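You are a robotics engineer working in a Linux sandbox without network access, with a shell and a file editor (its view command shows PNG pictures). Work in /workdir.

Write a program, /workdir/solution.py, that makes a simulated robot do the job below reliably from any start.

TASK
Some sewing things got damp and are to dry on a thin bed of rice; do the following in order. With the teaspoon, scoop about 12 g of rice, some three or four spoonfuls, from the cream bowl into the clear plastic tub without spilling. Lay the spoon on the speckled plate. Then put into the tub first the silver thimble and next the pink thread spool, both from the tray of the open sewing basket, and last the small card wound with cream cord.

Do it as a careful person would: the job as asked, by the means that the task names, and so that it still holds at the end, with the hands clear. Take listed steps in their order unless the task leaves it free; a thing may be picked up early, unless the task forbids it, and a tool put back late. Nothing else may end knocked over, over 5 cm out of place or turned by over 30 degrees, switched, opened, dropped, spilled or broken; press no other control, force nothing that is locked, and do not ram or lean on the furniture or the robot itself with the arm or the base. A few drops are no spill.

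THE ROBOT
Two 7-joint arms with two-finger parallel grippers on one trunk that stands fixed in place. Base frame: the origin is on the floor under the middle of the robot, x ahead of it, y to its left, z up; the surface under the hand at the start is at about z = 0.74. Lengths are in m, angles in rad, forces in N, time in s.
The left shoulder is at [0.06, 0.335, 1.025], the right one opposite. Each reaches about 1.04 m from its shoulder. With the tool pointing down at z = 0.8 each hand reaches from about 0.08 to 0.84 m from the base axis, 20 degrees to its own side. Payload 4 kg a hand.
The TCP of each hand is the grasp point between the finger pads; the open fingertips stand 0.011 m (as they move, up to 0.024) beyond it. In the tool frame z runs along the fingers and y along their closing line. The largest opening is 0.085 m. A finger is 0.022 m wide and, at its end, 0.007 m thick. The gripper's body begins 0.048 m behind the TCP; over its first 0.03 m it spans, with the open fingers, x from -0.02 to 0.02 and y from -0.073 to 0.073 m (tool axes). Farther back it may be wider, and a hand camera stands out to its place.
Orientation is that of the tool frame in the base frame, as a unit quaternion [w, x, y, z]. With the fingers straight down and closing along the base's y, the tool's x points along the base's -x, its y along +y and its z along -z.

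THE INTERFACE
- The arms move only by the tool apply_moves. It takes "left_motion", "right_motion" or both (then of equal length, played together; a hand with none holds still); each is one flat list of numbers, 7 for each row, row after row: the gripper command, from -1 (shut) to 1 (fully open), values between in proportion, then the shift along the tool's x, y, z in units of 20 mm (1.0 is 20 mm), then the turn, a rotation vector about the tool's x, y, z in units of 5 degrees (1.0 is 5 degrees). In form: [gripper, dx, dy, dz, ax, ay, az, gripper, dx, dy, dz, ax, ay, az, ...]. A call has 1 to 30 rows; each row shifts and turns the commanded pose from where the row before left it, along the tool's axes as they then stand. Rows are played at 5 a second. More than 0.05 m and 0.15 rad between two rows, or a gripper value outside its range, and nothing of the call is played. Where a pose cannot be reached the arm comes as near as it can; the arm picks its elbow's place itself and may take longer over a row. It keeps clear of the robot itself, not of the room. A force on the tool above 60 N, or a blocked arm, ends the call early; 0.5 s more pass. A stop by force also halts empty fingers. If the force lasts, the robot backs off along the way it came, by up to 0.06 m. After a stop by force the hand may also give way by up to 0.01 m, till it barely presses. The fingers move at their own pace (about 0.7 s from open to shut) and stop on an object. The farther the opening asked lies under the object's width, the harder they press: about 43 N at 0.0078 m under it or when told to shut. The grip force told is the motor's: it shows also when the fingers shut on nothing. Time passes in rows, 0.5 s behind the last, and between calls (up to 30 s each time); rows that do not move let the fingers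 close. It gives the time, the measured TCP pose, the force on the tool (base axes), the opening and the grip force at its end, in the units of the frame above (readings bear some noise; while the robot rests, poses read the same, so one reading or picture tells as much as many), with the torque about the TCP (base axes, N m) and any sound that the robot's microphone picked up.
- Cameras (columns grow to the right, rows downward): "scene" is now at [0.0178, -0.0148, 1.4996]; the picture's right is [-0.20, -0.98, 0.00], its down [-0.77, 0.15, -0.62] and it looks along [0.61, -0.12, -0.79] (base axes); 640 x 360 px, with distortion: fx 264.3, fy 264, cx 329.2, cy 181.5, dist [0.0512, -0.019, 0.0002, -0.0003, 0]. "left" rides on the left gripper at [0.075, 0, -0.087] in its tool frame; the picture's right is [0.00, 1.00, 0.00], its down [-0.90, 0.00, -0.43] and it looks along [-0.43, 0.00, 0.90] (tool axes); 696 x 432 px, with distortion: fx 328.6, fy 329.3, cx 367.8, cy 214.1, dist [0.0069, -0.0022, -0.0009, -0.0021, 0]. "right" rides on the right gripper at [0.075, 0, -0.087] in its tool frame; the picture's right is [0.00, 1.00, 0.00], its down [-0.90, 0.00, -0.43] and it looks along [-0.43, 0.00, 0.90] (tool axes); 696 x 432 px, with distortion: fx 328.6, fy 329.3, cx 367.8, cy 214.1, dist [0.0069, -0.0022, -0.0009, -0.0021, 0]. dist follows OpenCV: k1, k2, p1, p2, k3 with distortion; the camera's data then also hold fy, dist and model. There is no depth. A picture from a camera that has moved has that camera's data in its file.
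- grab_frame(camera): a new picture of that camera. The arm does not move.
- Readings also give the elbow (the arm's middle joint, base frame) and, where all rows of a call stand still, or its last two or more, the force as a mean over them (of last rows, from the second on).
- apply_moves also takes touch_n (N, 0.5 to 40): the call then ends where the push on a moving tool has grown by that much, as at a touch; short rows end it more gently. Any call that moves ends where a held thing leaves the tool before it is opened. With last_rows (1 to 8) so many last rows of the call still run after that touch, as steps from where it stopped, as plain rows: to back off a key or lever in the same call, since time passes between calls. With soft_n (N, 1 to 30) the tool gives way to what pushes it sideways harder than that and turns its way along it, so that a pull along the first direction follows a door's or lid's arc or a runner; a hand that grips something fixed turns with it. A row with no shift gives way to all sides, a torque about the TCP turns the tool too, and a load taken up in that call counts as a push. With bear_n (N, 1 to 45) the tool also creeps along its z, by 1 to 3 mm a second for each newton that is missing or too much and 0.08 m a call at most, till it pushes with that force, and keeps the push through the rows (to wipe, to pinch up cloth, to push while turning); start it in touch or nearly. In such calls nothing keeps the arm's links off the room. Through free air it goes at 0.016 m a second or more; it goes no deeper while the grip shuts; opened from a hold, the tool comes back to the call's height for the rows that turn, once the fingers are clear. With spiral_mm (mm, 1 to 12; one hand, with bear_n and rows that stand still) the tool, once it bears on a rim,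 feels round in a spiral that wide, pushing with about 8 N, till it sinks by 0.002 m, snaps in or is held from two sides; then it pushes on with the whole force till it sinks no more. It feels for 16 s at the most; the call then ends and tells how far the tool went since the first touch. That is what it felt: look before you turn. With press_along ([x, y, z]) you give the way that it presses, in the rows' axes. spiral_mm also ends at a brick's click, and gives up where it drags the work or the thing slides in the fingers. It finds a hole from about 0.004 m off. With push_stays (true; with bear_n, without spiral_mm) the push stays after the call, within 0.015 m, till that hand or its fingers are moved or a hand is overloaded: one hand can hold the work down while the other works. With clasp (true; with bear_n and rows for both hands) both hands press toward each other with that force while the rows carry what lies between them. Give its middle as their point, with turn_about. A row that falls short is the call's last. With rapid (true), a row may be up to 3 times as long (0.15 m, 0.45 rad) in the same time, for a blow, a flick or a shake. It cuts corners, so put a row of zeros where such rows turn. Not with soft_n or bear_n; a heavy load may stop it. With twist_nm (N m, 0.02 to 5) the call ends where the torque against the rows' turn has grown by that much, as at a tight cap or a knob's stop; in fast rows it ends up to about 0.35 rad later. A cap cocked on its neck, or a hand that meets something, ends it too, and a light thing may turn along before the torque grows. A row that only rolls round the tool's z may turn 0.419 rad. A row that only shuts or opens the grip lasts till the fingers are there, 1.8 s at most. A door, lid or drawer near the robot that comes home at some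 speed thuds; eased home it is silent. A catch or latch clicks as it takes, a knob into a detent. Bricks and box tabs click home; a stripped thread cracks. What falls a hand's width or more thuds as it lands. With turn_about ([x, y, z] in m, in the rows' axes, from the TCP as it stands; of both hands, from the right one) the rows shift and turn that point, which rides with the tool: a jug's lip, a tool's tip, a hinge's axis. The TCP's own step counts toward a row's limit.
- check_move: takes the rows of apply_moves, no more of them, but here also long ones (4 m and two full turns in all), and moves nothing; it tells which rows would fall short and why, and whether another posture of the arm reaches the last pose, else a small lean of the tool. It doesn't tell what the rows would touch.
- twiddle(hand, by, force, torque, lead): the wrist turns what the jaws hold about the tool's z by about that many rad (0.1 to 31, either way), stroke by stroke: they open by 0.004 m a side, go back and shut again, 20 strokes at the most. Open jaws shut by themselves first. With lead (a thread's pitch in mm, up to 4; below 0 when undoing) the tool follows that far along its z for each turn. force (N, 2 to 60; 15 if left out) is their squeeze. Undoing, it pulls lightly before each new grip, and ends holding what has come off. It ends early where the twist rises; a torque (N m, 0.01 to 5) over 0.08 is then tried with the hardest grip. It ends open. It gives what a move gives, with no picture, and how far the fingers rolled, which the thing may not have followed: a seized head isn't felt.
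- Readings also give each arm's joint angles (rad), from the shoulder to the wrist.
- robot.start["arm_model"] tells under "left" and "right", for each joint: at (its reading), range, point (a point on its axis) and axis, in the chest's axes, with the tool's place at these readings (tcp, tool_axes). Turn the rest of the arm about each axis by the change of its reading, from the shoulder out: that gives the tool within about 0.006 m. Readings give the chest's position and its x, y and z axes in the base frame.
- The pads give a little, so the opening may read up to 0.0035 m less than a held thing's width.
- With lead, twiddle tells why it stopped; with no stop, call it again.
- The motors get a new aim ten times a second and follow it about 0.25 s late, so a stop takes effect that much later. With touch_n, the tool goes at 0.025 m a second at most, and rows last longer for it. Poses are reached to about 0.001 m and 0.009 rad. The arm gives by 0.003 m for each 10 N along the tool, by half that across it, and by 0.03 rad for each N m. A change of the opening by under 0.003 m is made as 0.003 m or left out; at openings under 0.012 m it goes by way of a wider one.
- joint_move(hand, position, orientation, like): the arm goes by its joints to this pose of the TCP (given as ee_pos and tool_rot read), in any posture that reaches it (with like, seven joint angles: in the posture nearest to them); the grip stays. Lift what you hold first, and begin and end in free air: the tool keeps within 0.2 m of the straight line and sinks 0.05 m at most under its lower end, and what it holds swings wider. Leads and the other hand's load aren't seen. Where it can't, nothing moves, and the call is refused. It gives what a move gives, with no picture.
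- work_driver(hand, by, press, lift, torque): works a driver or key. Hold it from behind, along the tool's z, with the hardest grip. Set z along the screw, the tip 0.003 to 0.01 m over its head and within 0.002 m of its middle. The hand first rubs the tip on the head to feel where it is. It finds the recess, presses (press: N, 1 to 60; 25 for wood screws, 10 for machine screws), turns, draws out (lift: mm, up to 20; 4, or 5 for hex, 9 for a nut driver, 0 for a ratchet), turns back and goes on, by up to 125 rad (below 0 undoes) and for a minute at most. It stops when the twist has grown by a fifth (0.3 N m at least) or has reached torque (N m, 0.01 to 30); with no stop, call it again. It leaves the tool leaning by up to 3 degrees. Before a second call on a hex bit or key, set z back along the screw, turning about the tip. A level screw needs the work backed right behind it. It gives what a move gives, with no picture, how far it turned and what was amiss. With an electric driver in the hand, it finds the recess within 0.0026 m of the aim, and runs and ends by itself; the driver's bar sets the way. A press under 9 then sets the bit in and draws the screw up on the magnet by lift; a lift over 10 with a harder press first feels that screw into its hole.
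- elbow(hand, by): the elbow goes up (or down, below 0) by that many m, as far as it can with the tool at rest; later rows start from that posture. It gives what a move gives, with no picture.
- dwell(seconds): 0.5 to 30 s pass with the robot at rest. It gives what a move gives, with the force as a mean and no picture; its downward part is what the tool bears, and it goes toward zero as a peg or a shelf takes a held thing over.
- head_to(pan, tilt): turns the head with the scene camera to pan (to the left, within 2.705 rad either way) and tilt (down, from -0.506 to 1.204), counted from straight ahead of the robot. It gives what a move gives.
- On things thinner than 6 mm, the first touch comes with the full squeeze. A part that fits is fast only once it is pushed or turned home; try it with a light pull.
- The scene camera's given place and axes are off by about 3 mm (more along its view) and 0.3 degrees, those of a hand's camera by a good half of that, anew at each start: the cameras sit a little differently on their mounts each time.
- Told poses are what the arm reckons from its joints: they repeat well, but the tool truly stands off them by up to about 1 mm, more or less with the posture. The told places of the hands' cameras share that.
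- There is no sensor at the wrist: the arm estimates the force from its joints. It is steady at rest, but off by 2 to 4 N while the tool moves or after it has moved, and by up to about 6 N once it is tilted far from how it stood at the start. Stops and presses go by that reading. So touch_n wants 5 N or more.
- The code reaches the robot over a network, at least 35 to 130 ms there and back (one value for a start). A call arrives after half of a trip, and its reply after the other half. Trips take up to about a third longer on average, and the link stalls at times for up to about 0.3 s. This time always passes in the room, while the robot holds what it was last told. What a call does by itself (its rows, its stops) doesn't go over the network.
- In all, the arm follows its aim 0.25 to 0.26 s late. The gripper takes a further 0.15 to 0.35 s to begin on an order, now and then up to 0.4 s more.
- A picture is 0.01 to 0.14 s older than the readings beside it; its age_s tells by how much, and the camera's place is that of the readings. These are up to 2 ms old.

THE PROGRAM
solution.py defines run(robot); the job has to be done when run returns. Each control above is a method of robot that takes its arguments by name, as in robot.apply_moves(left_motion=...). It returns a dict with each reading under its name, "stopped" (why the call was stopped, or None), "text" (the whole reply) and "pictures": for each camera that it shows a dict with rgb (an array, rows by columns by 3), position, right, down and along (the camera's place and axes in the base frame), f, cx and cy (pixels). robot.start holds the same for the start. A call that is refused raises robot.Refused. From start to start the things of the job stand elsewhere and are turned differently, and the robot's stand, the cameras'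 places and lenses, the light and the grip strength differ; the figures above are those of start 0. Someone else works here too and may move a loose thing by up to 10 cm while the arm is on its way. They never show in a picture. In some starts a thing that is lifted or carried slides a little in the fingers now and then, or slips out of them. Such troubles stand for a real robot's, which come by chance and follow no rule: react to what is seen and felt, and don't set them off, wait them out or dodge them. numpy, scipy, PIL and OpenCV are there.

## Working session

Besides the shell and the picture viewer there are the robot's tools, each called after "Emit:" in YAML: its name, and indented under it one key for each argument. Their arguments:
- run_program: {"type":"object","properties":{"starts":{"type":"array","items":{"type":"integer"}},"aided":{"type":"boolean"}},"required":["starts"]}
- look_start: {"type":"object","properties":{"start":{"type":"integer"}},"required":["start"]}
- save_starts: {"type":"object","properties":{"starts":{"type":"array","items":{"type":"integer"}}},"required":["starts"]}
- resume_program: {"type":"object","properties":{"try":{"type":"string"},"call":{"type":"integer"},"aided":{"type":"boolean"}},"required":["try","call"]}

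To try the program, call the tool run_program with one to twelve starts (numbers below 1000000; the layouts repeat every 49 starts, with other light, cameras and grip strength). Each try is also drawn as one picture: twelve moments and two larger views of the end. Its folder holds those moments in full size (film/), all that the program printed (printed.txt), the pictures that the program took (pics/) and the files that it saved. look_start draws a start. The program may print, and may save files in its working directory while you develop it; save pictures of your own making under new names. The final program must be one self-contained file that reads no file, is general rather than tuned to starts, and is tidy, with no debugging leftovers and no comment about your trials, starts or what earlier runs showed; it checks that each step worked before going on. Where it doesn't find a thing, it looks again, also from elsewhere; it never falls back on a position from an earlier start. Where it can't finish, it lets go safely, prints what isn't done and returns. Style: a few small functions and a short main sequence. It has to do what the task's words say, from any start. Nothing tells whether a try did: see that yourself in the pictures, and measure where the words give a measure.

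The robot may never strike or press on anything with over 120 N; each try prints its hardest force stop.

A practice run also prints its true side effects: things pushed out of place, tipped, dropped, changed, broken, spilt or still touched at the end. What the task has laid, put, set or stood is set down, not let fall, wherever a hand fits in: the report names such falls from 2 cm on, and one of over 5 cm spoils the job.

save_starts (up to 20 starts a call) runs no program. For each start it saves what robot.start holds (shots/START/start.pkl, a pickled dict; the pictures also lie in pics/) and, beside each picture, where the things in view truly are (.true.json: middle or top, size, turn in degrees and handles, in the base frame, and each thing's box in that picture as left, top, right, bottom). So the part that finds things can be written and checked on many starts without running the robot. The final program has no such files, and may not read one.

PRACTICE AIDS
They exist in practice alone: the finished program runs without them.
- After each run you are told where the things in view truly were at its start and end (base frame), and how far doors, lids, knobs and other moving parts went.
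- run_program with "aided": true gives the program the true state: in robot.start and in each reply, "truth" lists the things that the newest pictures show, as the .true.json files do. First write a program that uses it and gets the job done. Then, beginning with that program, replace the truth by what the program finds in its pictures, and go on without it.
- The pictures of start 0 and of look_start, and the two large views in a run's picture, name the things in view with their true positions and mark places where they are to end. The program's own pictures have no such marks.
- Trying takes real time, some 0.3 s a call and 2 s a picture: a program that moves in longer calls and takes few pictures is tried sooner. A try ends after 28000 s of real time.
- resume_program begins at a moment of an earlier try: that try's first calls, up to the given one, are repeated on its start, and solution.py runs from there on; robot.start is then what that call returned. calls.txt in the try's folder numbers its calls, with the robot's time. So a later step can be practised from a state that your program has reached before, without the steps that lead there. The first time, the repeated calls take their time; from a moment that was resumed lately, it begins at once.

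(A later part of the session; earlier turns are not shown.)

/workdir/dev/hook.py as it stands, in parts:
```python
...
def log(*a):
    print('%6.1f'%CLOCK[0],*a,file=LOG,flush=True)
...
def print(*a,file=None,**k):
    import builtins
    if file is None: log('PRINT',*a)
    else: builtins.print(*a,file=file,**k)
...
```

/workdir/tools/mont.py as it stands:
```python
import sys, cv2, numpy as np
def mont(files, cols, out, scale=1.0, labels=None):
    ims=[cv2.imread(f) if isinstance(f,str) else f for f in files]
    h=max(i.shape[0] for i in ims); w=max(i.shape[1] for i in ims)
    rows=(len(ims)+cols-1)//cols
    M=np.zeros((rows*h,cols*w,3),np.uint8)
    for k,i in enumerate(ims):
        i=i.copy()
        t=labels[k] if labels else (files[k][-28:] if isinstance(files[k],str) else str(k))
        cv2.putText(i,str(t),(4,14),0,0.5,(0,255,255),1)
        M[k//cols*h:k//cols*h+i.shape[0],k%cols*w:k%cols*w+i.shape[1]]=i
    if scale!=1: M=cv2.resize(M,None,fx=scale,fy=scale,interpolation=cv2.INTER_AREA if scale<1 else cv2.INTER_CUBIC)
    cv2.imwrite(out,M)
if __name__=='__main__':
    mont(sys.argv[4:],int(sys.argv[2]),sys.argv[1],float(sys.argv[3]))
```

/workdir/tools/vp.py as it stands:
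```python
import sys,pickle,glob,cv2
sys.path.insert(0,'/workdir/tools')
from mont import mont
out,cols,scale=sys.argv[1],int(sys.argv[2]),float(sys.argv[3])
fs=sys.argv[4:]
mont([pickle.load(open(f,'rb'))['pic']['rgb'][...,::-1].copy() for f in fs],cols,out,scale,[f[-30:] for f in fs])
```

Emit:
run_program:
  starts: [18,20,32,22,23,24,25,26,27,29,30,31]
  aided: true

```text
start 18: the program ran to its end; ended at 372 s after 209 calls; force stops 0; side effects: drawer teaspoon tipped; picture: runs/019_start18/film.png
truly, at the start (base frame, m): teaspoon middle [0.331, -0.106, 0.747], turned 179.0 degrees; cereal bowl middle [0.54, -0.2, 0.774], turned 90.0 degrees; notions tub middle [0.72, -0.18, 0.765], turned 90.0 degrees; plate middle [0.35, -0.483, 0.753], turned 167.0 degrees; thimble middle [0.675, 0.375, 0.82], turned 90.0 degrees; thread spool middle [0.735, 0.35, 0.825], turned 90.0 degrees; card of piping cord middle [0.418, -0.006, 0.755], turned 88.0 degrees; starch can cap middle [0.448, 0.342, 0.864], turned 100.0 degrees; steam iron middle [0.61, 0.168, 0.863], turned -81.0 degrees; thread spool middle [0.6, 0.275, 0.825], turned 90.0 degrees; drinking glass middle [0.355, -0.178, 0.814], turned 90.0 degrees; starch can middle [0.448, 0.342, 0.803], turned 100.0 degrees; thread spool middle [0.555, 0.362, 0.825], turned 90.0 degrees; steam iron cord middle [0.378, 0.272, 0.749]; notions tray middle [0.64, 0.319, 0.821], turned 90.0 degrees; sewing basket lid middle [0.64, 0.46, 0.914], turned to 108.0 degrees (shut 0.0, open 108.0)
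truly, at the end (base frame, m): teaspoon middle [0.61, -0.473, 0.748], turned -59.0 degrees; cereal bowl middle [0.54, -0.2, 0.774], turned 90.0 degrees; notions tub middle [0.72, -0.18, 0.765], turned 90.0 degrees; plate middle [0.35, -0.483, 0.753], turned 167.0 degrees; thimble middle [0.675, 0.375, 0.82], turned 90.0 degrees; thread spool middle [0.735, 0.35, 0.825], turned 90.0 degrees; card of piping cord middle [0.418, -0.006, 0.755], turned 88.0 degrees; sewing basket lid middle [0.64, 0.46, 0.914], turned to 108.0 degrees (shut 0.0, open 108.0); starch can cap middle [0.448, 0.342, 0.864], turned 100.0 degrees; thread spool middle [0.555, 0.362, 0.825], turned 90.0 degrees; thread spool middle [0.6, 0.275, 0.825], turned 90.0 degrees; notions tray middle [0.64, 0.319, 0.821], turned 90.0 degrees; elastic roll middle [0.715, 0.272, 0.824], turned 90.0 degrees; steam iron middle [0.61, 0.168, 0.863], turned -81.0 degrees; sewing basket middle [0.64, 0.319, 0.784], turned 90.0 degrees; basket handle middle [0.64, 0.409, 0.772], turned to 116.0 degrees (shut -116.0, open 116.0)
truly, parts that move: sewing basket lid turns from 0 (shut) to 108 (open) degrees: 108 at the start, 108 to 108 on the way, 108 at the end; steam iron heat dial turns from 0 (shut) to 270 (open) degrees: 0 at the start, 0 to 0 on the way, 0 at the end; basket handle turns from -116 (shut) to 116 (open) degrees: 116 at the start, 116 to 116 on the way, 116 at the end

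start 20: the program ran to its end; ended at 190 s after 149 calls; force stops 0; side effects: none; picture: runs/019_start20/film.png
truly, at the start (base frame, m): teaspoon middle [0.356, -0.082, 0.747], turned 97.0 degrees; cereal bowl middle [0.64, -0.15, 0.774], turned 90.0 degrees; notions tub middle [0.82, -0.13, 0.765], turned 90.0 degrees; plate middle [0.413, -0.5, 0.753], turned -86.0 degrees; thread spool middle [0.835, 0.4, 0.825], turned 90.0 degrees; card of piping cord middle [0.529, 0.102, 0.755], turned -156.0 degrees; starch can cap middle [0.548, 0.392, 0.864], turned 100.0 degrees; drinking glass middle [0.455, -0.128, 0.814], turned 90.0 degrees; steam iron middle [0.71, 0.219, 0.863], turned -81.0 degrees; starch can middle [0.548, 0.392, 0.803], turned 100.0 degrees; steam iron cord middle [0.478, 0.322, 0.749]; thread spool middle [0.7, 0.325, 0.825], turned 90.0 degrees; thread spool middle [0.655, 0.412, 0.825], turned 90.0 degrees; notions tray middle [0.74, 0.369, 0.821], turned 90.0 degrees; steam iron plug middle [0.38, 0.557, 0.875], turned 0.0 degrees; sewing basket middle [0.74, 0.369, 0.784], turned 90.0 degrees
truly, at the end (base frame, m): teaspoon middle [0.393, -0.27, 0.747], turned -30.0 degrees; cereal bowl middle [0.64, -0.15, 0.774], turned 90.0 degrees; notions tub middle [0.82, -0.13, 0.765], turned 90.0 degrees; plate middle [0.413, -0.5, 0.753], turned -86.0 degrees; thimble middle [0.775, 0.425, 0.82], turned 90.0 degrees; thread spool middle [0.835, 0.4, 0.825], turned 90.0 degrees; card of piping cord middle [0.529, 0.102, 0.755], turned -156.0 degrees; starch can cap middle [0.548, 0.392, 0.864], turned 100.0 degrees; sewing basket lid middle [0.74, 0.511, 0.914], turned to 108.0 degrees (shut 0.0, open 108.0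); thread spool middle [0.655, 0.412, 0.825], turned 90.0 degrees; thread spool middle [0.7, 0.325, 0.825], turned 90.0 degrees; steam iron middle [0.71, 0.219, 0.863], turned -81.0 degrees; starch can middle [0.548, 0.392, 0.803], turned 100.0 degrees; notions tray middle [0.74, 0.369, 0.821], turned 90.0 degrees; drinking glass middle [0.455, -0.128, 0.814], turned 90.0 degrees; elastic roll middle [0.815, 0.322, 0.824], turned 90.0 degrees
truly, parts that move: sewing basket lid turns from 0 (shut) to 108 (open) degrees: 108 at the start, 108 to 108 on the way, 108 at the end; steam iron heat dial turns from 0 (shut) to 270 (open) degrees: 0 at the start, 0 to 0 on the way, 0 at the end

start 32: the program ran to its end; ended at 490 s after 369 calls; force stops 0; side effects: none; picture: runs/019_start32/film.png
truly, at the start (base frame, m): teaspoon middle [0.478, -0.164, 0.747], turned 93.0 degrees; cereal bowl middle [0.59, -0.15, 0.774], turned 90.0 degrees; notions tub middle [0.77, -0.13, 0.765], turned 90.0 degrees; plate middle [0.389, -0.428, 0.753], turned -38.0 degrees; thread spool middle [0.785, 0.4, 0.825], turned 90.0 degrees; card of piping cord middle [0.513, 0.114, 0.755], turned -136.0 degrees; drinking glass middle [0.405, -0.128, 0.814], turned 90.0 degrees; starch can cap middle [0.498, 0.392, 0.864], turned 100.0 degrees; steam iron middle [0.66, 0.219, 0.863], turned -81.0 degrees; steam iron cord middle [0.428, 0.322, 0.749]; starch can middle [0.498, 0.392, 0.803], turned 100.0 degrees; thread spool middle [0.65, 0.325, 0.825], turned 90.0 degrees; thread spool middle [0.605, 0.412, 0.825], turned 90.0 degrees; notions tray middle [0.69, 0.369, 0.821], turned 90.0 degrees; steam iron plug middle [0.33, 0.557, 0.875], turned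 0.0 degrees; sewing basket middle [0.69, 0.369, 0.784], turned 90.0 degrees
truly, at the end (base frame, m): teaspoon middle [0.389, -0.419, 0.757], turned -90.0 degrees; cereal bowl middle [0.59, -0.15, 0.774], turned 90.0 degrees; notions tub middle [0.77, -0.13, 0.765], turned 90.0 degrees; plate middle [0.389, -0.428, 0.753], turned -38.0 degrees; thimble middle [0.293, 0.074, 0.75], turned 61.0 degrees; thread spool middle [0.785, 0.4, 0.825], turned 90.0 degrees; card of piping cord middle [0.513, 0.114, 0.755], turned -136.0 degrees; starch can cap middle [0.498, 0.392, 0.864], turned 100.0 degrees; sewing basket lid middle [0.69, 0.511, 0.914], turned to 108.0 degrees (shut 0.0, open 108.0); thread spool middle [0.65, 0.325, 0.825], turned 90.0 degrees; thread spool middle [0.605, 0.412, 0.825], turned 90.0 degrees; steam iron middle [0.66, 0.219, 0.863], turned -81.0 degrees; notions tray middle [0.69, 0.369, 0.821], turned 90.0 degrees; elastic roll middle [0.765, 0.322, 0.824], turned 90.0 degrees; starch can middle [0.498, 0.392, 0.803], turned 100.0 degrees; drinking glass middle [0.405, -0.128, 0.814], turned 90.0 degrees
truly, parts that move: sewing basket lid turns from 0 (shut) to 108 (open) degrees: 108 at the start, 108 to 108 on the way, 108 at the end; steam iron heat dial turns from 0 (shut) to 270 (open) degrees: 0 at the start, 0 to 0 on the way, 0 at the end; basket handle turns from -116 (shut) to 116 (open) degrees: 116 at the start, 116 to 116 on the way, 116 at the end

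start 22: the program ran to its end; ended at 363 s after 241 calls; force stops 0; side effects: none; picture: runs/019_start22/film.png
truly, at the start (base frame, m): teaspoon middle [0.346, 0.074, 0.747], turned -11.0 degrees; cereal bowl middle [0.54, -0.15, 0.774], turned 90.0 degrees; notions tub middle [0.72, -0.13, 0.765], turned 90.0 degrees; plate middle [0.325, -0.465, 0.753], turned -96.0 degrees; thimble middle [0.675, 0.425, 0.82], turned 90.0 degrees; card of piping cord middle [0.5, 0.078, 0.755], turned 110.0 degrees; steam iron middle [0.61, 0.219, 0.863], turned -81.0 degrees; starch can cap middle [0.448, 0.392, 0.864], turned 100.0 degrees; thread spool middle [0.6, 0.325, 0.825], turned 90.0 degrees; drinking glass middle [0.355, -0.128, 0.814], turned 90.0 degrees; thread spool middle [0.555, 0.412, 0.825], turned 90.0 degrees; starch can middle [0.448, 0.392, 0.803], turned 100.0 degrees; notions tray middle [0.64, 0.369, 0.821], turned 90.0 degrees; elastic roll middle [0.715, 0.322, 0.824], turned 90.0 degrees; steam iron cord middle [0.378, 0.322, 0.749]; sewing basket middle [0.64, 0.369, 0.784], turned 90.0 degrees
truly, at the end (base frame, m): teaspoon middle [0.325, -0.466, 0.753], turned -120.0 degrees; cereal bowl middle [0.54, -0.15, 0.774], turned 90.0 degrees; notions tub middle [0.719, -0.126, 0.765], turned 90.0 degrees; plate middle [0.325, -0.465, 0.753], turned -96.0 degrees; thimble middle [0.695, -0.092, 0.757], turned 175.0 degrees; thread spool middle [0.744, -0.095, 0.762], turned 85.0 degrees; card of piping cord middle [0.716, -0.142, 0.764], turned 177.0 degrees; sewing basket lid middle [0.64, 0.511, 0.914], turned to 108.0 degrees (shut 0.0, open 108.0); thread spool middle [0.6, 0.325, 0.825], turned 90.0 degrees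; starch can cap middle [0.448, 0.392, 0.864], turned 100.0 degrees; thread spool middle [0.555, 0.412, 0.825], turned 90.0 degrees; notions tray middle [0.64, 0.369, 0.821], turned 90.0 degrees; steam iron middle [0.61, 0.219, 0.863], turned -81.0 degrees; elastic roll middle [0.715, 0.322, 0.824], turned 90.0 degrees; steam iron heat dial middle [0.613, 0.219, 0.828], turned to 0.0 degrees (shut 0.0, open 270.0); sewing basket middle [0.64, 0.369, 0.784], turned 90.0 degrees
truly, parts that move: sewing basket lid turns from 0 (shut) to 108 (open) degrees: 108 at the start, 108 to 108 on the way, 108 at the end; steam iron heat dial turns from 0 (shut) to 270 (open) degrees: 0 at the start, 0 to 0 on the way, 0 at the end; basket handle turns from -116 (shut) to 116 (open) degrees: 116 at the start, 116 to 116 on the way, 116 at the end

start 23: the program ran to its end; ended at 396 s after 262 calls; force stops 0; side effects: none; picture: runs/019_start23/film.png
truly, at the start (base frame, m): teaspoon middle [0.342, -0.073, 0.747], turned -4.0 degrees; cereal bowl middle [0.54, -0.2, 0.774], turned 90.0 degrees; notions tub middle [0.72, -0.18, 0.765], turned 90.0 degrees; plate middle [0.394, -0.479, 0.753], turned -90.0 degrees; thimble middle [0.675, 0.375, 0.82], turned 90.0 degrees; thread spool middle [0.735, 0.35, 0.825], turned 90.0 degrees; card of piping cord middle [0.463, 0.008, 0.755], turned -62.0 degrees; starch can cap middle [0.448, 0.342, 0.864], turned 100.0 degrees; steam iron middle [0.61, 0.169, 0.863], turned -81.0 degrees; thread spool middle [0.6, 0.275, 0.825], turned 90.0 degrees; thread spool middle [0.555, 0.362, 0.825], turned 90.0 degrees; starch can middle [0.448, 0.342, 0.803], turned 100.0 degrees; notions tray middle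 [0.64, 0.319, 0.821], turned 90.0 degrees; drinking glass middle [0.355, -0.178, 0.814], turned 90.0 degrees; elastic roll middle [0.715, 0.272, 0.824], turned 90.0 degrees; sewing basket lid middle [0.64, 0.461, 0.914], turned to 108.0 degrees (shut 0.0, open 108.0)
truly, at the end (base frame, m): teaspoon middle [0.394, -0.474, 0.756], turned -90.0 degrees; cereal bowl middle [0.54, -0.2, 0.774], turned 90.0 degrees; notions tub middle [0.719, -0.177, 0.765], turned 90.0 degrees; plate middle [0.394, -0.479, 0.753], turned -90.0 degrees; thimble middle [0.702, -0.14, 0.757], turned -174.0 degrees; thread spool middle [0.742, -0.143, 0.761], turned 90.0 degrees; card of piping cord middle [0.72, -0.194, 0.765], turned -1.0 degrees; sewing basket lid middle [0.64, 0.461, 0.914], turned to 108.0 degrees (shut 0.0, open 108.0); starch can cap middle [0.448, 0.342, 0.864], turned 100.0 degrees; thread spool middle [0.555, 0.362, 0.825], turned 90.0 degrees; thread spool middle [0.6, 0.275, 0.825], turned 90.0 degrees; notions tray middle [0.64, 0.319, 0.821], turned 90.0 degrees; elastic roll middle [0.715, 0.272, 0.824], turned 90.0 degrees; steam iron middle [0.61, 0.169, 0.863], turned -81.0 degrees; steam iron heat dial middle [0.613, 0.169, 0.828], turned to 0.0 degrees (shut 0.0, open 270.0); sewing basket middle [0.64, 0.319, 0.784], turned 90.0 degrees
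truly, parts that move: sewing basket lid turns from 0 (shut) to 108 (open) degrees: 108 at the start, 108 to 108 on the way, 108 at the end; steam iron heat dial turns from 0 (shut) to 270 (open) degrees: 0 at the start, 0 to 0 on the way, 0 at the end; basket handle turns from -116 (shut) to 116 (open) degrees: 116 at the start, 116 to 116 on the way, 116 at the end

start 24: the program ran to its end; ended at 360 s after 253 calls; force stops 0; side effects: none; picture: runs/019_start24/film.png
truly, at the start (base frame, m): teaspoon middle [0.296, -0.038, 0.747], turned -20.0 degrees; cereal bowl middle [0.54, -0.2, 0.774], turned 90.0 degrees; notions tub middle [0.72, -0.18, 0.765], turned 90.0 degrees; plate middle [0.413, -0.546, 0.753], turned -112.0 degrees; thimble middle [0.675, 0.375, 0.82], turned 90.0 degrees; card of piping cord middle [0.47, 0.019, 0.755], turned 173.0 degrees; steam iron middle [0.61, 0.169, 0.863], turned -81.0 degrees; drinking glass middle [0.355, -0.178, 0.814], turned 90.0 degrees; starch can cap middle [0.448, 0.342, 0.864], turned 100.0 degrees; thread spool middle [0.6, 0.275, 0.825], turned 90.0 degrees; starch can middle [0.448, 0.342, 0.803], turned 100.0 degrees; thread spool middle [0.555, 0.362, 0.825], turned 90.0 degrees; steam iron cord middle [0.378, 0.272, 0.749]; notions tray middle [0.64, 0.319, 0.821], turned 90.0 degrees; sewing pin middle [0.689, 0.102, 0.763], turned -86.0 degrees; elastic roll middle [0.715, 0.272, 0.824], turned 90.0 degrees
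truly, at the end (base frame, m): teaspoon middle [0.4, -0.562, 0.758], turned 60.0 degrees; cereal bowl middle [0.54, -0.2, 0.774], turned 90.0 degrees; notions tub middle [0.719, -0.173, 0.765], turned 90.0 degrees; plate middle [0.413, -0.546, 0.753], turned -112.0 degrees; thimble middle [0.701, -0.13, 0.756], turned -175.0 degrees; thread spool middle [0.744, -0.141, 0.761], turned 99.0 degrees; card of piping cord middle [0.719, -0.188, 0.763], turned 178.0 degrees; sewing basket lid middle [0.64, 0.461, 0.914], turned to 108.0 degrees (shut 0.0, open 108.0); starch can cap middle [0.448, 0.342, 0.864], turned 100.0 degrees; thread spool middle [0.555, 0.362, 0.825], turned 90.0 degrees; thread spool middle [0.6, 0.275, 0.825], turned 90.0 degrees; notions tray middle [0.64, 0.319, 0.821], turned 90.0 degrees; elastic roll middle [0.715, 0.272, 0.824], turned 90.0 degrees; steam iron middle [0.61, 0.169, 0.863], turned -81.0 degrees; steam iron heat dial middle [0.613, 0.169, 0.828], turned to 0.0 degrees (shut 0.0, open 270.0); sewing basket middle [0.64, 0.319, 0.784], turned 90.0 degrees
truly, parts that move: sewing basket lid turns from 0 (shut) to 108 (open) degrees: 108 at the start, 108 to 108 on the way, 108 at the end; steam iron heat dial turns from 0 (shut) to 270 (open) degrees: 0 at the start, 0 to 0 on the way, 0 at the end; basket handle turns from -116 (shut) to 116 (open) degrees: 116 at the start, 116 to 116 on the way, 116 at the end

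start 25: the program ran to its end; ended at 411 s after 285 calls; force stops 0; side effects: none; picture: runs/019_start25/film.png
truly, at the start (base frame, m): teaspoon middle [0.412, -0.031, 0.747], turned 45.0 degrees; cereal bowl middle [0.64, -0.2, 0.774], turned 90.0 degrees; notions tub middle [0.82, -0.18, 0.765], turned 90.0 degrees; plate middle [0.442, -0.474, 0.753], turned 98.0 degrees; thread spool middle [0.835, 0.35, 0.825], turned 90.0 degrees; card of piping cord middle [0.544, 0.073, 0.755], turned -55.0 degrees; drinking glass middle [0.455, -0.178, 0.814], turned 90.0 degrees; starch can cap middle [0.548, 0.342, 0.864], turned 100.0 degrees; steam iron middle [0.71, 0.169, 0.863], turned -81.0 degrees; steam iron cord middle [0.478, 0.272, 0.749]; starch can middle [0.548, 0.342, 0.803], turned 100.0 degrees; thread spool middle [0.7, 0.275, 0.825], turned 90.0 degrees; thread spool middle [0.655, 0.362, 0.825], turned 90.0 degrees; steam iron plug middle [0.38, 0.507, 0.875], turned 0.0 degrees; notions tray middle [0.74, 0.319, 0.821], turned 90.0 degrees
truly, at the end (base frame, m): teaspoon middle [0.442, -0.473, 0.754], turned 90.0 degrees; cereal bowl middle [0.64, -0.2, 0.774], turned 90.0 degrees; notions tub middle [0.82, -0.173, 0.765], turned 90.0 degrees; plate middle [0.442, -0.474, 0.753], turned 98.0 degrees; thread spool middle [0.843, -0.141, 0.761], turned 89.0 degrees; card of piping cord middle [0.82, -0.186, 0.763], turned -2.0 degrees; starch can cap middle [0.548, 0.342, 0.864], turned 100.0 degrees; sewing basket lid middle [0.74, 0.461, 0.914], turned to 108.0 degrees (shut 0.0, open 108.0); thread spool middle [0.655, 0.362, 0.825], turned 90.0 degrees; drinking glass middle [0.455, -0.178, 0.814], turned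 90.0 degrees; thread spool middle [0.7, 0.275, 0.825], turned 90.0 degrees; starch can middle [0.548, 0.342, 0.803], turned 100.0 degrees; notions tray middle [0.74, 0.319, 0.821], turned 90.0 degrees; steam iron middle [0.71, 0.169, 0.863], turned -81.0 degrees; steam iron heat dial middle [0.713, 0.169, 0.828], turned to 0.0 degrees (shut 0.0, open 270.0); steam iron plug middle [0.38, 0.507, 0.875], turned 0.0 degrees
truly, parts that move: sewing basket lid turns from 0 (shut) to 108 (open) degrees: 108 at the start, 108 to 108 on the way, 108 at the end; steam iron heat dial turns from 0 (shut) to 270 (open) degrees: 0 at the start, 0 to 0 on the way, 0 at the end; basket handle turns from -116 (shut) to 116 (open) degrees: 116 at the start, 116 to 116 on the way, 116 at the end

start 26: the program ran to its end; ended at 346 s after 239 calls; force stops 0; side effects: none; picture: runs/019_start26/film.png
truly, at the start (base frame, m): teaspoon middle [0.295, -0.182, 0.747], turned -91.0 degrees; cereal bowl middle [0.59, -0.2, 0.774], turned 90.0 degrees; notions tub middle [0.77, -0.18, 0.765], turned 90.0 degrees; plate middle [0.498, -0.557, 0.753], turned 96.0 degrees; thimble middle [0.725, 0.375, 0.82], turned 90.0 degrees; thread spool middle [0.785, 0.35, 0.825], turned 90.0 degrees; card of piping cord middle [0.467, 0.036, 0.755], turned 173.0 degrees; steam iron middle [0.66, 0.168, 0.863], turned -81.0 degrees; starch can cap middle [0.498, 0.342, 0.864], turned 100.0 degrees; thread spool middle [0.65, 0.275, 0.825], turned 90.0 degrees; drinking glass middle [0.405, -0.178, 0.814], turned 90.0 degrees; starch can middle [0.498, 0.342, 0.803], turned 100.0 degrees; thread spool middle [0.605, 0.362, 0.825], turned 90.0 degrees; steam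 iron cord middle [0.428, 0.272, 0.749]; notions tray middle [0.69, 0.319, 0.821], turned 90.0 degrees; sewing pin middle [0.753, 0.102, 0.763], turned 98.0 degrees
truly, at the end (base frame, m): teaspoon middle [0.492, -0.547, 0.757], turned -60.0 degrees; cereal bowl middle [0.59, -0.2, 0.774], turned 90.0 degrees; notions tub middle [0.769, -0.178, 0.765], turned 90.0 degrees; plate middle [0.498, -0.557, 0.753], turned 96.0 degrees; thimble middle [0.741, -0.137, 0.756], turned 158.0 degrees; thread spool middle [0.791, -0.148, 0.762], turned 96.0 degrees; card of piping cord middle [0.769, -0.194, 0.763], turned 179.0 degrees; sewing basket lid middle [0.69, 0.46, 0.914], turned to 108.0 degrees (shut 0.0, open 108.0); starch can cap middle [0.498, 0.342, 0.864], turned 100.0 degrees; thread spool middle [0.605, 0.362, 0.825], turned 90.0 degrees; thread spool middle [0.65, 0.275, 0.825], turned 90.0 degrees; notions tray middle [0.69, 0.319, 0.821], turned 90.0 degrees; drinking glass middle [0.405, -0.178, 0.814], turned 90.0 degrees; starch can middle [0.498, 0.342, 0.803], turned 100.0 degrees; steam iron middle [0.66, 0.168, 0.863], turned -81.0 degrees; elastic roll middle [0.765, 0.272, 0.824], turned 90.0 degrees
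truly, parts that move: sewing basket lid turns from 0 (shut) to 108 (open) degrees: 108 at the start, 108 to 108 on the way, 108 at the end; steam iron heat dial turns from 0 (shut) to 270 (open) degrees: 0 at the start, 0 to 0 on the way, 0 at the end; basket handle turns from -116 (shut) to 116 (open) degrees: 116 at the start, 116 to 116 on the way, 116 at the end

start 27: the program ran to its end; ended at 362 s after 245 calls; force stops 0; side effects: none; picture: runs/019_start27/film.png
truly, at the start (base frame, m): teaspoon middle [0.368, -0.062, 0.747], turned -134.0 degrees; cereal bowl middle [0.59, -0.2, 0.774], turned 90.0 degrees; notions tub middle [0.77, -0.18, 0.765], turned 90.0 degrees; plate middle [0.378, -0.439, 0.753], turned -86.0 degrees; thimble middle [0.725, 0.375, 0.82], turned 90.0 degrees; thread spool middle [0.785, 0.35, 0.825], turned 90.0 degrees; card of piping cord middle [0.49, -0.03, 0.755], turned 168.0 degrees; drinking glass middle [0.405, -0.178, 0.814], turned 90.0 degrees; steam iron middle [0.66, 0.169, 0.863], turned -81.0 degrees; starch can cap middle [0.498, 0.342, 0.864], turned 100.0 degrees; steam iron cord middle [0.428, 0.272, 0.749]; thread spool middle [0.65, 0.275, 0.825], turned 90.0 degrees; starch can middle [0.498, 0.342, 0.803], turned 100.0 degrees; thread spool middle [0.605, 0.362, 0.825], turned 90.0 degrees; notions tray middle [0.69, 0.319, 0.821], turned 90.0 degrees; sewing pin middle [0.739, 0.102, 0.763], turned -86.0 degrees
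truly, at the end (base frame, m): teaspoon middle [0.378, -0.44, 0.754], turned -90.0 degrees; cereal bowl middle [0.59, -0.2, 0.774], turned 90.0 degrees; notions tub middle [0.769, -0.183, 0.765], turned 91.0 degrees; plate middle [0.378, -0.439, 0.753], turned -86.0 degrees; thimble middle [0.747, -0.147, 0.756], turned -179.0 degrees; thread spool middle [0.792, -0.154, 0.762], turned 93.0 degrees; card of piping cord middle [0.769, -0.197, 0.764], turned 176.0 degrees; sewing basket lid middle [0.69, 0.461, 0.914], turned to 108.0 degrees (shut 0.0, open 108.0); starch can cap middle [0.498, 0.342, 0.864], turned 100.0 degrees; thread spool middle [0.605, 0.362, 0.825], turned 90.0 degrees; thread spool middle [0.65, 0.275, 0.825], turned 90.0 degrees; notions tray middle [0.69, 0.319, 0.821], turned 90.0 degrees; drinking glass middle [0.405, -0.178, 0.814], turned 90.0 degrees; starch can middle [0.498, 0.342, 0.803], turned 100.0 degrees; steam iron middle [0.66, 0.169, 0.863], turned -81.0 degrees; elastic roll middle [0.765, 0.272, 0.824], turned 90.0 degrees
truly, parts that move: sewing basket lid turns from 0 (shut) to 108 (open) degrees: 108 at the start, 108 to 108 on the way, 108 at the end; steam iron heat dial turns from 0 (shut) to 270 (open) degrees: 0 at the start, 0 to 0 on the way, 0 at the end; basket handle turns from -116 (shut) to 116 (open) degrees: 116 at the start, 116 to 116 on the way, 116 at the end

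start 29: the program ran to its end; ended at 308 s after 229 calls; force stops 0; side effects: none; picture: runs/019_start29/film.png
truly, at the start (base frame, m): teaspoon middle [0.25, -0.105, 0.747], turned 81.0 degrees; cereal bowl middle [0.54, -0.2, 0.774], turned 90.0 degrees; notions tub middle [0.72, -0.18, 0.765], turned 90.0 degrees; plate middle [0.319, -0.459, 0.753], turned 95.0 degrees; thread spool middle [0.735, 0.35, 0.825], turned 90.0 degrees; card of piping cord middle [0.394, 0.04, 0.755], turned -145.0 degrees; starch can cap middle [0.448, 0.342, 0.864], turned 100.0 degrees; drinking glass middle [0.355, -0.178, 0.814], turned 90.0 degrees; steam iron middle [0.61, 0.169, 0.863], turned -81.0 degrees; thread spool middle [0.6, 0.275, 0.825], turned 90.0 degrees; starch can middle [0.448, 0.342, 0.803], turned 100.0 degrees; thread spool middle [0.555, 0.362, 0.825], turned 90.0 degrees; steam iron cord middle [0.378, 0.272, 0.749]; notions tray middle [0.64, 0.319, 0.821], turned 90.0 degrees; sewing basket lid middle [0.64, 0.461, 0.914], turned to 108.0 degrees (shut 0.0, open 108.0); elastic roll middle [0.715, 0.272, 0.824], turned 90.0 degrees
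truly, at the end (base frame, m): teaspoon middle [0.588, -0.431, 0.747], turned -60.0 degrees; cereal bowl middle [0.54, -0.2, 0.774], turned 90.0 degrees; notions tub middle [0.72, -0.18, 0.765], turned 90.0 degrees; plate middle [0.319, -0.459, 0.753], turned 95.0 degrees; thimble middle [0.675, 0.375, 0.82], turned 90.0 degrees; thread spool middle [0.735, 0.35, 0.825], turned 90.0 degrees; card of piping cord middle [0.394, 0.04, 0.755], turned -145.0 degrees; sewing basket lid middle [0.64, 0.461, 0.914], turned to 108.0 degrees (shut 0.0, open 108.0); starch can cap middle [0.448, 0.342, 0.864], turned 100.0 degrees; thread spool middle [0.555, 0.362, 0.825], turned 90.0 degrees; thread spool middle [0.6, 0.275, 0.825], turned 90.0 degrees; notions tray middle [0.64, 0.319, 0.821], turned 90.0 degrees; elastic roll middle [0.715, 0.272, 0.824], turned 90.0 degrees; steam iron middle [0.61, 0.169, 0.863], turned -81.0 degrees; sewing basket middle [0.64, 0.319, 0.784], turned 90.0 degrees; basket handle middle [0.64, 0.409, 0.772], turned to 116.0 degrees (shut -116.0, open 116.0)
truly, parts that move: sewing basket lid turns from 0 (shut) to 108 (open) degrees: 108 at the start, 108 to 108 on the way, 108 at the end; steam iron heat dial turns from 0 (shut) to 270 (open) degrees: 0 at the start, 0 to 0 on the way, 0 at the end; basket handle turns from -116 (shut) to 116 (open) degrees: 116 at the start, 116 to 116 on the way, 116 at the end

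start 30: the program ran to its end; ended at 365 s after 250 calls; force stops 0; side effects: none; picture: runs/019_start30/film.png
truly, at the start (base frame, m): teaspoon middle [0.383, -0.003, 0.747], turned -140.0 degrees; cereal bowl middle [0.64, -0.15, 0.774], turned 90.0 degrees; notions tub middle [0.82, -0.13, 0.765], turned 90.0 degrees; plate middle [0.452, -0.483, 0.753], turned 108.0 degrees; thread spool middle [0.835, 0.4, 0.825], turned 90.0 degrees; card of piping cord middle [0.549, 0.11, 0.755], turned -134.0 degrees; drinking glass middle [0.455, -0.128, 0.814], turned 90.0 degrees; starch can cap middle [0.548, 0.392, 0.864], turned 100.0 degrees; steam iron middle [0.71, 0.219, 0.863], turned -81.0 degrees; steam iron cord middle [0.478, 0.322, 0.749]; starch can middle [0.548, 0.392, 0.803], turned 100.0 degrees; thread spool middle [0.7, 0.325, 0.825], turned 90.0 degrees; thread spool middle [0.655, 0.412, 0.825], turned 90.0 degrees; steam iron plug middle [0.38, 0.557, 0.875], turned 0.0 degrees
truly, at the end (base frame, m): teaspoon middle [0.447, -0.474, 0.757], turned -60.0 degrees; cereal bowl middle [0.64, -0.15, 0.774], turned 90.0 degrees; notions tub middle [0.818, -0.132, 0.765], turned 91.0 degrees; plate middle [0.452, -0.483, 0.753], turned 108.0 degrees; thread spool middle [0.837, -0.101, 0.761], turned 80.0 degrees; card of piping cord middle [0.819, -0.147, 0.763], turned 180.0 degrees; starch can cap middle [0.548, 0.392, 0.864], turned 100.0 degrees; sewing basket lid middle [0.74, 0.511, 0.914], turned to 108.0 degrees (shut 0.0, open 108.0); thread spool middle [0.655, 0.412, 0.825], turned 90.0 degrees; thread spool middle [0.7, 0.325, 0.825], turned 90.0 degrees; steam iron middle [0.71, 0.219, 0.863], turned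 -81.0 degrees; starch can middle [0.548, 0.392, 0.803], turned 100.0 degrees; drinking glass middle [0.455, -0.128, 0.814], turned 90.0 degrees; notions tray middle [0.74, 0.369, 0.821], turned 90.0 degrees; steam iron heat dial middle [0.713, 0.219, 0.828], turned to 0.0 degrees (shut 0.0, open 270.0); elastic roll middle [0.815, 0.322, 0.824], turned 90.0 degrees
truly, parts that move: sewing basket lid turns from 0 (shut) to 108 (open) degrees: 108 at the start, 108 to 108 on the way, 108 at the end; basket handle turns from -116 (shut) to 116 (open) degrees: 116 at the start, 116 to 116 on the way, 116 at the end; steam iron heat dial turns from 0 (shut) to 270 (open) degrees: 0 at the start, 0 to 0 on the way, 0 at the end

start 31: the program ran to its end; ended at 453 s after 330 calls; force stops 0; side effects: none; picture: runs/019_start31/film.png
truly, at the start (base frame, m): teaspoon middle [0.437, -0.08, 0.747], turned -173.0 degrees; cereal bowl middle [0.54, -0.2, 0.774], turned 90.0 degrees; notions tub middle [0.72, -0.18, 0.765], turned 90.0 degrees; plate middle [0.337, -0.521, 0.753], turned -137.0 degrees; thimble middle [0.675, 0.375, 0.82], turned 90.0 degrees; thread spool middle [0.735, 0.35, 0.825], turned 90.0 degrees; card of piping cord middle [0.442, 0.027, 0.755], turned 13.0 degrees; steam iron middle [0.61, 0.169, 0.863], turned -81.0 degrees; starch can cap middle [0.448, 0.342, 0.864], turned 100.0 degrees; thread spool middle [0.6, 0.275, 0.825], turned 90.0 degrees; drinking glass middle [0.355, -0.178, 0.814], turned 90.0 degrees; starch can middle [0.448, 0.342, 0.803], turned 100.0 degrees; steam iron cord middle [0.378, 0.272, 0.749]; thread spool middle [0.555, 0.362, 0.825], turned 90.0 degrees; notions tray middle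 [0.64, 0.319, 0.821], turned 90.0 degrees; elastic roll middle [0.715, 0.272, 0.824], turned 90.0 degrees
truly, at the end (base frame, m): teaspoon middle [0.336, -0.523, 0.754], turned -102.0 degrees; cereal bowl middle [0.54, -0.2, 0.774], turned 90.0 degrees; notions tub middle [0.719, -0.184, 0.765], turned 91.0 degrees; plate middle [0.337, -0.521, 0.753], turned -137.0 degrees; thimble middle [0.701, -0.148, 0.757], turned 175.0 degrees; thread spool middle [0.743, -0.152, 0.762], turned 105.0 degrees; card of piping cord middle [0.721, -0.201, 0.763], turned -2.0 degrees; sewing basket lid middle [0.64, 0.461, 0.914], turned to 108.0 degrees (shut 0.0, open 108.0); starch can cap middle [0.448, 0.342, 0.864], turned 100.0 degrees; thread spool middle [0.555, 0.362, 0.825], turned 90.0 degrees; thread spool middle [0.6, 0.275, 0.825], turned 90.0 degrees; notions tray middle [0.64, 0.319, 0.821], turned 90.0 degrees; elastic roll middle [0.715, 0.272, 0.824], turned 90.0 degrees; steam iron middle [0.61, 0.169, 0.863], turned -81.0 degrees; steam iron heat dial middle [0.613, 0.169, 0.828], turned to 0.0 degrees (shut 0.0, open 270.0); sewing basket middle [0.64, 0.319, 0.784], turned 90.0 degrees
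truly, parts that move: sewing basket lid turns from 0 (shut) to 108 (open) degrees: 108 at the start, 108 to 108 on the way, 108 at the end; steam iron heat dial turns from 0 (shut) to 270 (open) degrees: 0 at the start, 0 to 0 on the way, 0 at the end; basket handle turns from -116 (shut) to 116 (open) degrees: 116 at the start, 116 to 116 on the way, 116 at the end
```

```bash
cd /workdir && cat > tools/sum.py <<'E'
import sys,re,glob
for d in sorted(sum([glob.glob(a) for a in sys.argv[1:]],[])):
    out=[];last=None
    for l in open(d+'/log.txt'):
        t,_,r=l.strip().partition(' ');r=r.strip();m=None
        if r.startswith('<< rice'): m='g'+r.split()[-1]
        elif r.startswith('<< spoon_slide'): m='s%d'%(1000*float(r.split()[-1]))
        elif r.startswith('<< check_laid 0'): m='UNSEEN'
        elif r.startswith('PRINT'): m='[%d %s]'%(float(t),r[6:].replace('Trouble: the ','')[:28])
        elif r.startswith('>> put_on_table'): m='aside'
        elif r.startswith('>> lay_spoon'): m='|'
        elif r.startswith('CONFIRM') and 'False' in r: m='?'+r.split()[1]+r.split()[3][1:]
        elif r.startswith('FIND') and 'False' in r: m='nofind:'+r.split()[1]
        elif r.startswith('CHECKFAIL'): m='cf'
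        elif r.startswith('EXC'): m='EXC'
        elif 'heard' in r: m='thud'
        if m:
            if m==last: out[-1]+='+'
            else: out.append(m)
            last=m
    print(d.split('start')[1],' '.join(out)[:420])
E
python tools/sum.py 'runs/019*'
```

```text
18 aside [97 spoon slipped out.] aside g0.0 s9 g0.0 s9 g0.0 s11 g0.0 s6 g0.0 s8 g0.0 s6 [355 Trouble: there is too little]+++ aside [372 Not done: rice into the tub,]
20 aside [109 right hand has no room.] aside [128 right hand has no room.] aside [146 right hand has no room.] aside [165 right hand has no room.] aside [184 right hand has no room.] [189 Not done: rice into the tub,]
22 g4.8 s2 g8.1 s1 g11.9 | aside UNSEEN [278 The thimble was set down in ] aside
23 aside g5.5 s6 g10.3 s19 aside g12.2 | aside+
24 g6.1 s7 g10.4 s11 g11.2 | ?thimble.12 ?thimble.09 aside UNSEEN [281 The thimble was set down in ] aside
25 aside g5.2 s7 g8.9 s27 aside ?spoon.13 g10.9 | ?thimble.13 aside+
26 cf g4.7 s1 g7.2 s9 cf g11.3 | aside+ [334 Trouble: something is in the]
27 g4.6 s3 g7.8 s3 g11.5 | ?thimble.12 ?thimble.13 aside+
29 aside cf g4.8 s12 aside g7.7 s8 g9.6 s4 g12.1 | cf+++++++++++ [283 right hand has no room.] | cf+++++++++++ [283 right hand has no room.] | cf+++++++++++ [283 right hand has no room.] | cf+++++++++++ [283 right hand has no room.] | cf+++++++++++ [283 right hand has no room.] aside [308 Not done: spoon onto the pla]
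30 g4.9 s2 g8.4 s4 g11.3 | aside [238 thimble slipped out.] ?thimble.07 aside
31 aside [115 spoon slipped out.] [132 spoon was missed.] nofind:spoon g4.7 s18 aside g8.8 s16 aside g11.9 | [326 left arm was held up.] aside+
32 aside [103 spoon slipped out.] g5.1 s14 aside g6.4 s8 g10.4 s18 aside ?spoon.13 g9.9 s2 g12.9 | aside ?thimble0.05 nofind:thimble+ [415 thimble is not to be seen.] ?thimble0.02 nofind:thimble+ [432 thimble is not to be seen.] ?thimble0.07 nofind:thimble+ [449 thimble is not to be seen.] ?thimble0.00 nofind:thimble+ [466 thimble is not to be seen.] ?thimble0.03 nofind:thimble+ [483 thimble is not to be seen.] [489 Not
```

```bash
cd /workdir && for k in 18 31 32; do echo == $k; grep -B7 -A8 -m1 "PRINT Trouble: the spoon slipped" runs/019_start$k/log.txt | sed -E 's/ elb .* q \[[^]]*\]//' | cut -c1-100 | grep -vE "look_for|>> pick|TROUBLE|PRINT"; done; echo == 30; grep -B5 -A8 -m1 "PRINT Trouble: the thimble slipped" runs/019_start30/log.txt | sed -E 's/ elb .* q \[[^]]*\]//' | cut -c1-100 | grep -vE "look_for|>> pick|TROUBLE|PRINT"; for k in 22 23 24 25 26 27 29 30 31 32; do echo $k $(grep "INHAND.*spoon" runs/019_start$k/log.txt | sed -E 's/.*off \((-?[0-9]+) (-?[0-9]+) (-?[0-9]+)\) tilt ([0-9]+) vs ([0-9]+)/\1,\3,\4\/\5/; s/\/0$//'); done
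```

```text
== 18
  85.2 CONFIRM spoon True 0.40 (-2 2) 1
  86.4    r (396 -105 787) yaw 179 gap 0.0221 
  88.5    r (394 -104 766) yaw 180 gap 0.0221 ['stopped in row 6 (right hand): the force on the tool
  89.7    r (394 -104 766) yaw 180 gap 0.0093 
  91.1    r (396 -104 817) yaw -180 gap 0.0093 
  91.1 >> put_on_table
  97.6    r (552 -374 931) yaw 10 gap 0.0 ['stopped in row 28 (right hand): the held thing left the 
  98.8    r (552 -373 931) yaw 10 gap 0.0221 
 100.5    r (522 -325 870) yaw 15 gap 0.0221 
 100.5 MOVED teaspoon (331 -106 747) -> (601 -355 748) yaw -50.0 tilt 176
 102.0    r (576 -373 869) yaw 15 gap 0.0221 
 103.7    r (553 -441 870) yaw 15 gap 0.0221 
 103.7 FIND spoon True 0.40 (-3 2) -1 cpu 3
== 31
 108.0 CONFIRM spoon True 0.41 (-1 -0) 0
 109.1    r (562 -435 787) yaw -30 gap 0.022 
 110.8    r (562 -435 766) yaw -30 gap 0.022 
 112.4    r (562 -436 766) yaw -30 gap 0.0081 
 113.7    r (563 -435 815) yaw -30 gap 0.0081 
 113.7 >> scoop
 115.2    r (549 -380 865) yaw -33 gap 0.0 ['stopped in row 4 (right hand): the held thing left the 
 116.5    r (549 -379 865) yaw -33 gap 0.022 
 118.1    r (534 -303 870) yaw -30 gap 0.022 
 118.1 MOVED teaspoon (590 -450 747) -> (544 -418 747) yaw -31.0 tilt 5
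 119.9    r (540 -374 869) yaw -30 gap 0.022 
 121.5    r (474 -407 870) yaw -30 gap 0.022 
 121.5 FIND spoon True 0.47 (-2 -1) 1 cpu 3
== 32
  96.1 CONFIRM spoon True 0.48 (-3 1) -2
  97.4    r (618 -352 787) yaw -32 gap 0.0224 
  99.1    r (617 -352 766) yaw -31 gap 0.0224 
 100.7    r (617 -353 767) yaw -32 gap 0.008 
 102.0    r (618 -351 814) yaw -31 gap 0.008 
 102.0 >> scoop
 103.4    r (608 -317 865) yaw -33 gap 0.0 ['stopped in row 4 (right hand): the held thing left the 
 104.8    r (608 -317 865) yaw -33 gap 0.0221 
 106.4    r (593 -241 870) yaw -30 gap 0.0221 
 106.4 MOVED teaspoon (646 -368 747) -> (617 -354 747) yaw -30.0 tilt 5
 107.9    r (597 -312 869) yaw -30 gap 0.0221 
 109.3    r (533 -344 869) yaw -30 gap 0.0221 
 109.3 FIND spoon True 0.49 (-3 -0) -0 cpu 3
== 30
 230.3    l (772 417 841) yaw 75 gap 0.0168 
 231.7    l (773 416 892) yaw 75 gap 0.0168 
 231.7 >> put_on_table
 237.4    l (390 62 809) yaw 90 gap 0.0168 
 238.4    l (389 62 796) yaw 90 gap 0.0 ['stopped in row 1 (left hand): the held thing left the tool
 238.4 >> put_in_tub thimble
 242.2    l (600 350 1091) yaw -0 gap 0.0 
 243.4    r (550 -329 1020) yaw 0 gap 0.0319 
 248.3    r (309 130 870) yaw 0 gap 0.0319 
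 248.3 MOVED thimble (775 425 820) -> (378 71 750) yaw 102.0 tilt 0
 250.2    r (348 70 870) yaw 0 gap 0.0319 
22 0,0,0 0,-0,0 1,0,25/25 -0,-0,0 1,-0,1 0,-0,26/25 0,-1,1 -0,-0,1 0,0,26/25 0,-1,1
23 0,-0,3 -3,-2,5 -2,-2,28/25 -3,-2,5 -2,-2,5 -8,-6,30/25 -0,0,5 -3,-2,6 -3,-2,30/25 -3,-2,6/1
24 1,-1,4 1,-1,4 -4,-3,28/25 -8,-3,7 -7,-4,7 -8,-4,29/25 -7,-4,7 -17,-4,9 -16,-3,29/25 -19,-4,11
25 3,0,3 2,-1,5 -1,-3,28/25 -1,-3,5 -6,-4,9 -16,-6,27/25 4,-0,0 4,-0,3 3,-1,23/25 1,-4,7
26 -2,-0,0 -3,-1,2 -3,-1,27/25 -3,-1,2 -7,-2,4 -9,-1,22/25 -12,-2,6 -12,-3,7 -12,-2,28/25 -12,-3,6
27 0,0,1/1 1,-0,1 0,-1,26/25 0,-0,1 0,0,1 1,-1,23/25 1,-0,2 1,-0,1 1,-1,27/25 0,-1,1
29 -0,1,3 -1,-0,3 -1,-0,22/25 1,0,3 1,1,3 0,-0,28/25 0,1,3 0,0,3 1,1,28/25 0,0,3 -1,1,3 0,0,28/25
30 -0,-1,1 -0,-1,1 -0,-1,26/25 -0,-0,1 -3,-1,3 -3,-2,22/25 -2,-1,3 -9,-3,5 -9,-3,28/25 -9,-3,5
31 1,-0,18 0,-0,19/1 0,0,44/25 0,0,18 -0,0,19 1,-0,44/25 1,-0,19 1,0,20 1,0,44/24 1,0,20
32 3,-0,3 -1,-2,4 -5,-3,28/25 -2,-0,1 -2,-0,3 -6,-1,22/25 -8,-2,4 -9,-2,5 -12,-2,28/25 2,-1,5 1,-0,4 1,-0,21/25 -4,-3,6 -4,-2,6 -4,-2,29/25 -7,-3,7
```

```bash
cd /workdir && c() { sed -E 's/ elb .* q (\[[^]]*\])/ \1/' | cut -c1-${1:-190}; }; grep -B6 -m1 "PRINT Trouble: something is in" runs/019_start26/log.txt | c 100; grep -B4 -m1 "PRINT Trouble: the left arm was held" runs/019_start31/log.txt | c; grep -E "MOVED thimble" runs/019_start32/log.txt; grep -A14 -m1 ">> lay_spoon" runs/019_start29/log.txt | cut -c18- | tr '\n' ' '; python tools/vp.py view/s.png 4 0.55 $(ls runs/019_start32/v*thimble*.pkl | sed -n 5,12p)
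```

```text
 330.1    r (756 -195 870) yaw -0 gap 0.06 [-2.5, -1.1, -2.0, 1.1, -1.1, 1.1, 0.4] 
 330.1 INHAND 45 card off (-3 -1 0) tilt 1 vs 0
 330.1 CONFIRM tub True 0.68 (-5 0) 0
 331.7    r (751 -191 808) yaw -0 gap 0.06 [-2.5, -1.2, -2.1, 1.2, -1.1, 1.0, 0.4] 
 332.9    r (751 -191 808) yaw -0 gap 0.06 [-2.5, -1.2, -2.1, 1.2, -1.1, 1.0, 0.4] ['stopped in row 
 334.4    r (749 -191 870) yaw 0 gap 0.06 [-2.5, -1.1, -2.0, 1.2, -1.1, 1.1, 0.4] 
 334.4 PRINT Trouble: something is in the way of the card.
 325.3    l (674 376 894) yaw -90 gap 0.0325 [-0.3, 1.0, -0.7, 1.0, 0.6, 1.3, 1.3] 
 325.3 CONFIRM thimble True 0.19 (-0 2)
 326.1    l (676 372 870) yaw -90 gap 0.0325 [-0.4, 1.0, -0.7, 1.1, 0.6, 1.3, 1.3] ['the left upper arm leant on something, up to 34 N']
 326.1 TROUBLE pick the left arm was held up
 326.1 PRINT Trouble: the left arm was held up.
 402.5 MOVED thimble (725 425 820) -> (293 74 750) yaw 61.0 tilt 0
on (333 -433 775) -120 (339 -437 775) -135 (344 -443 775) -150 (348 -450 775) -165 (307 -487 775) 60 (350 -457 775) 180 (315 -489 775) 75 (349 -465 775) 165 (323 -490 775) 90 (347 -473 775) 150 (330 -488 775) 105 (343 -479 775) 135 ble: the right hand has no room. on 
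```

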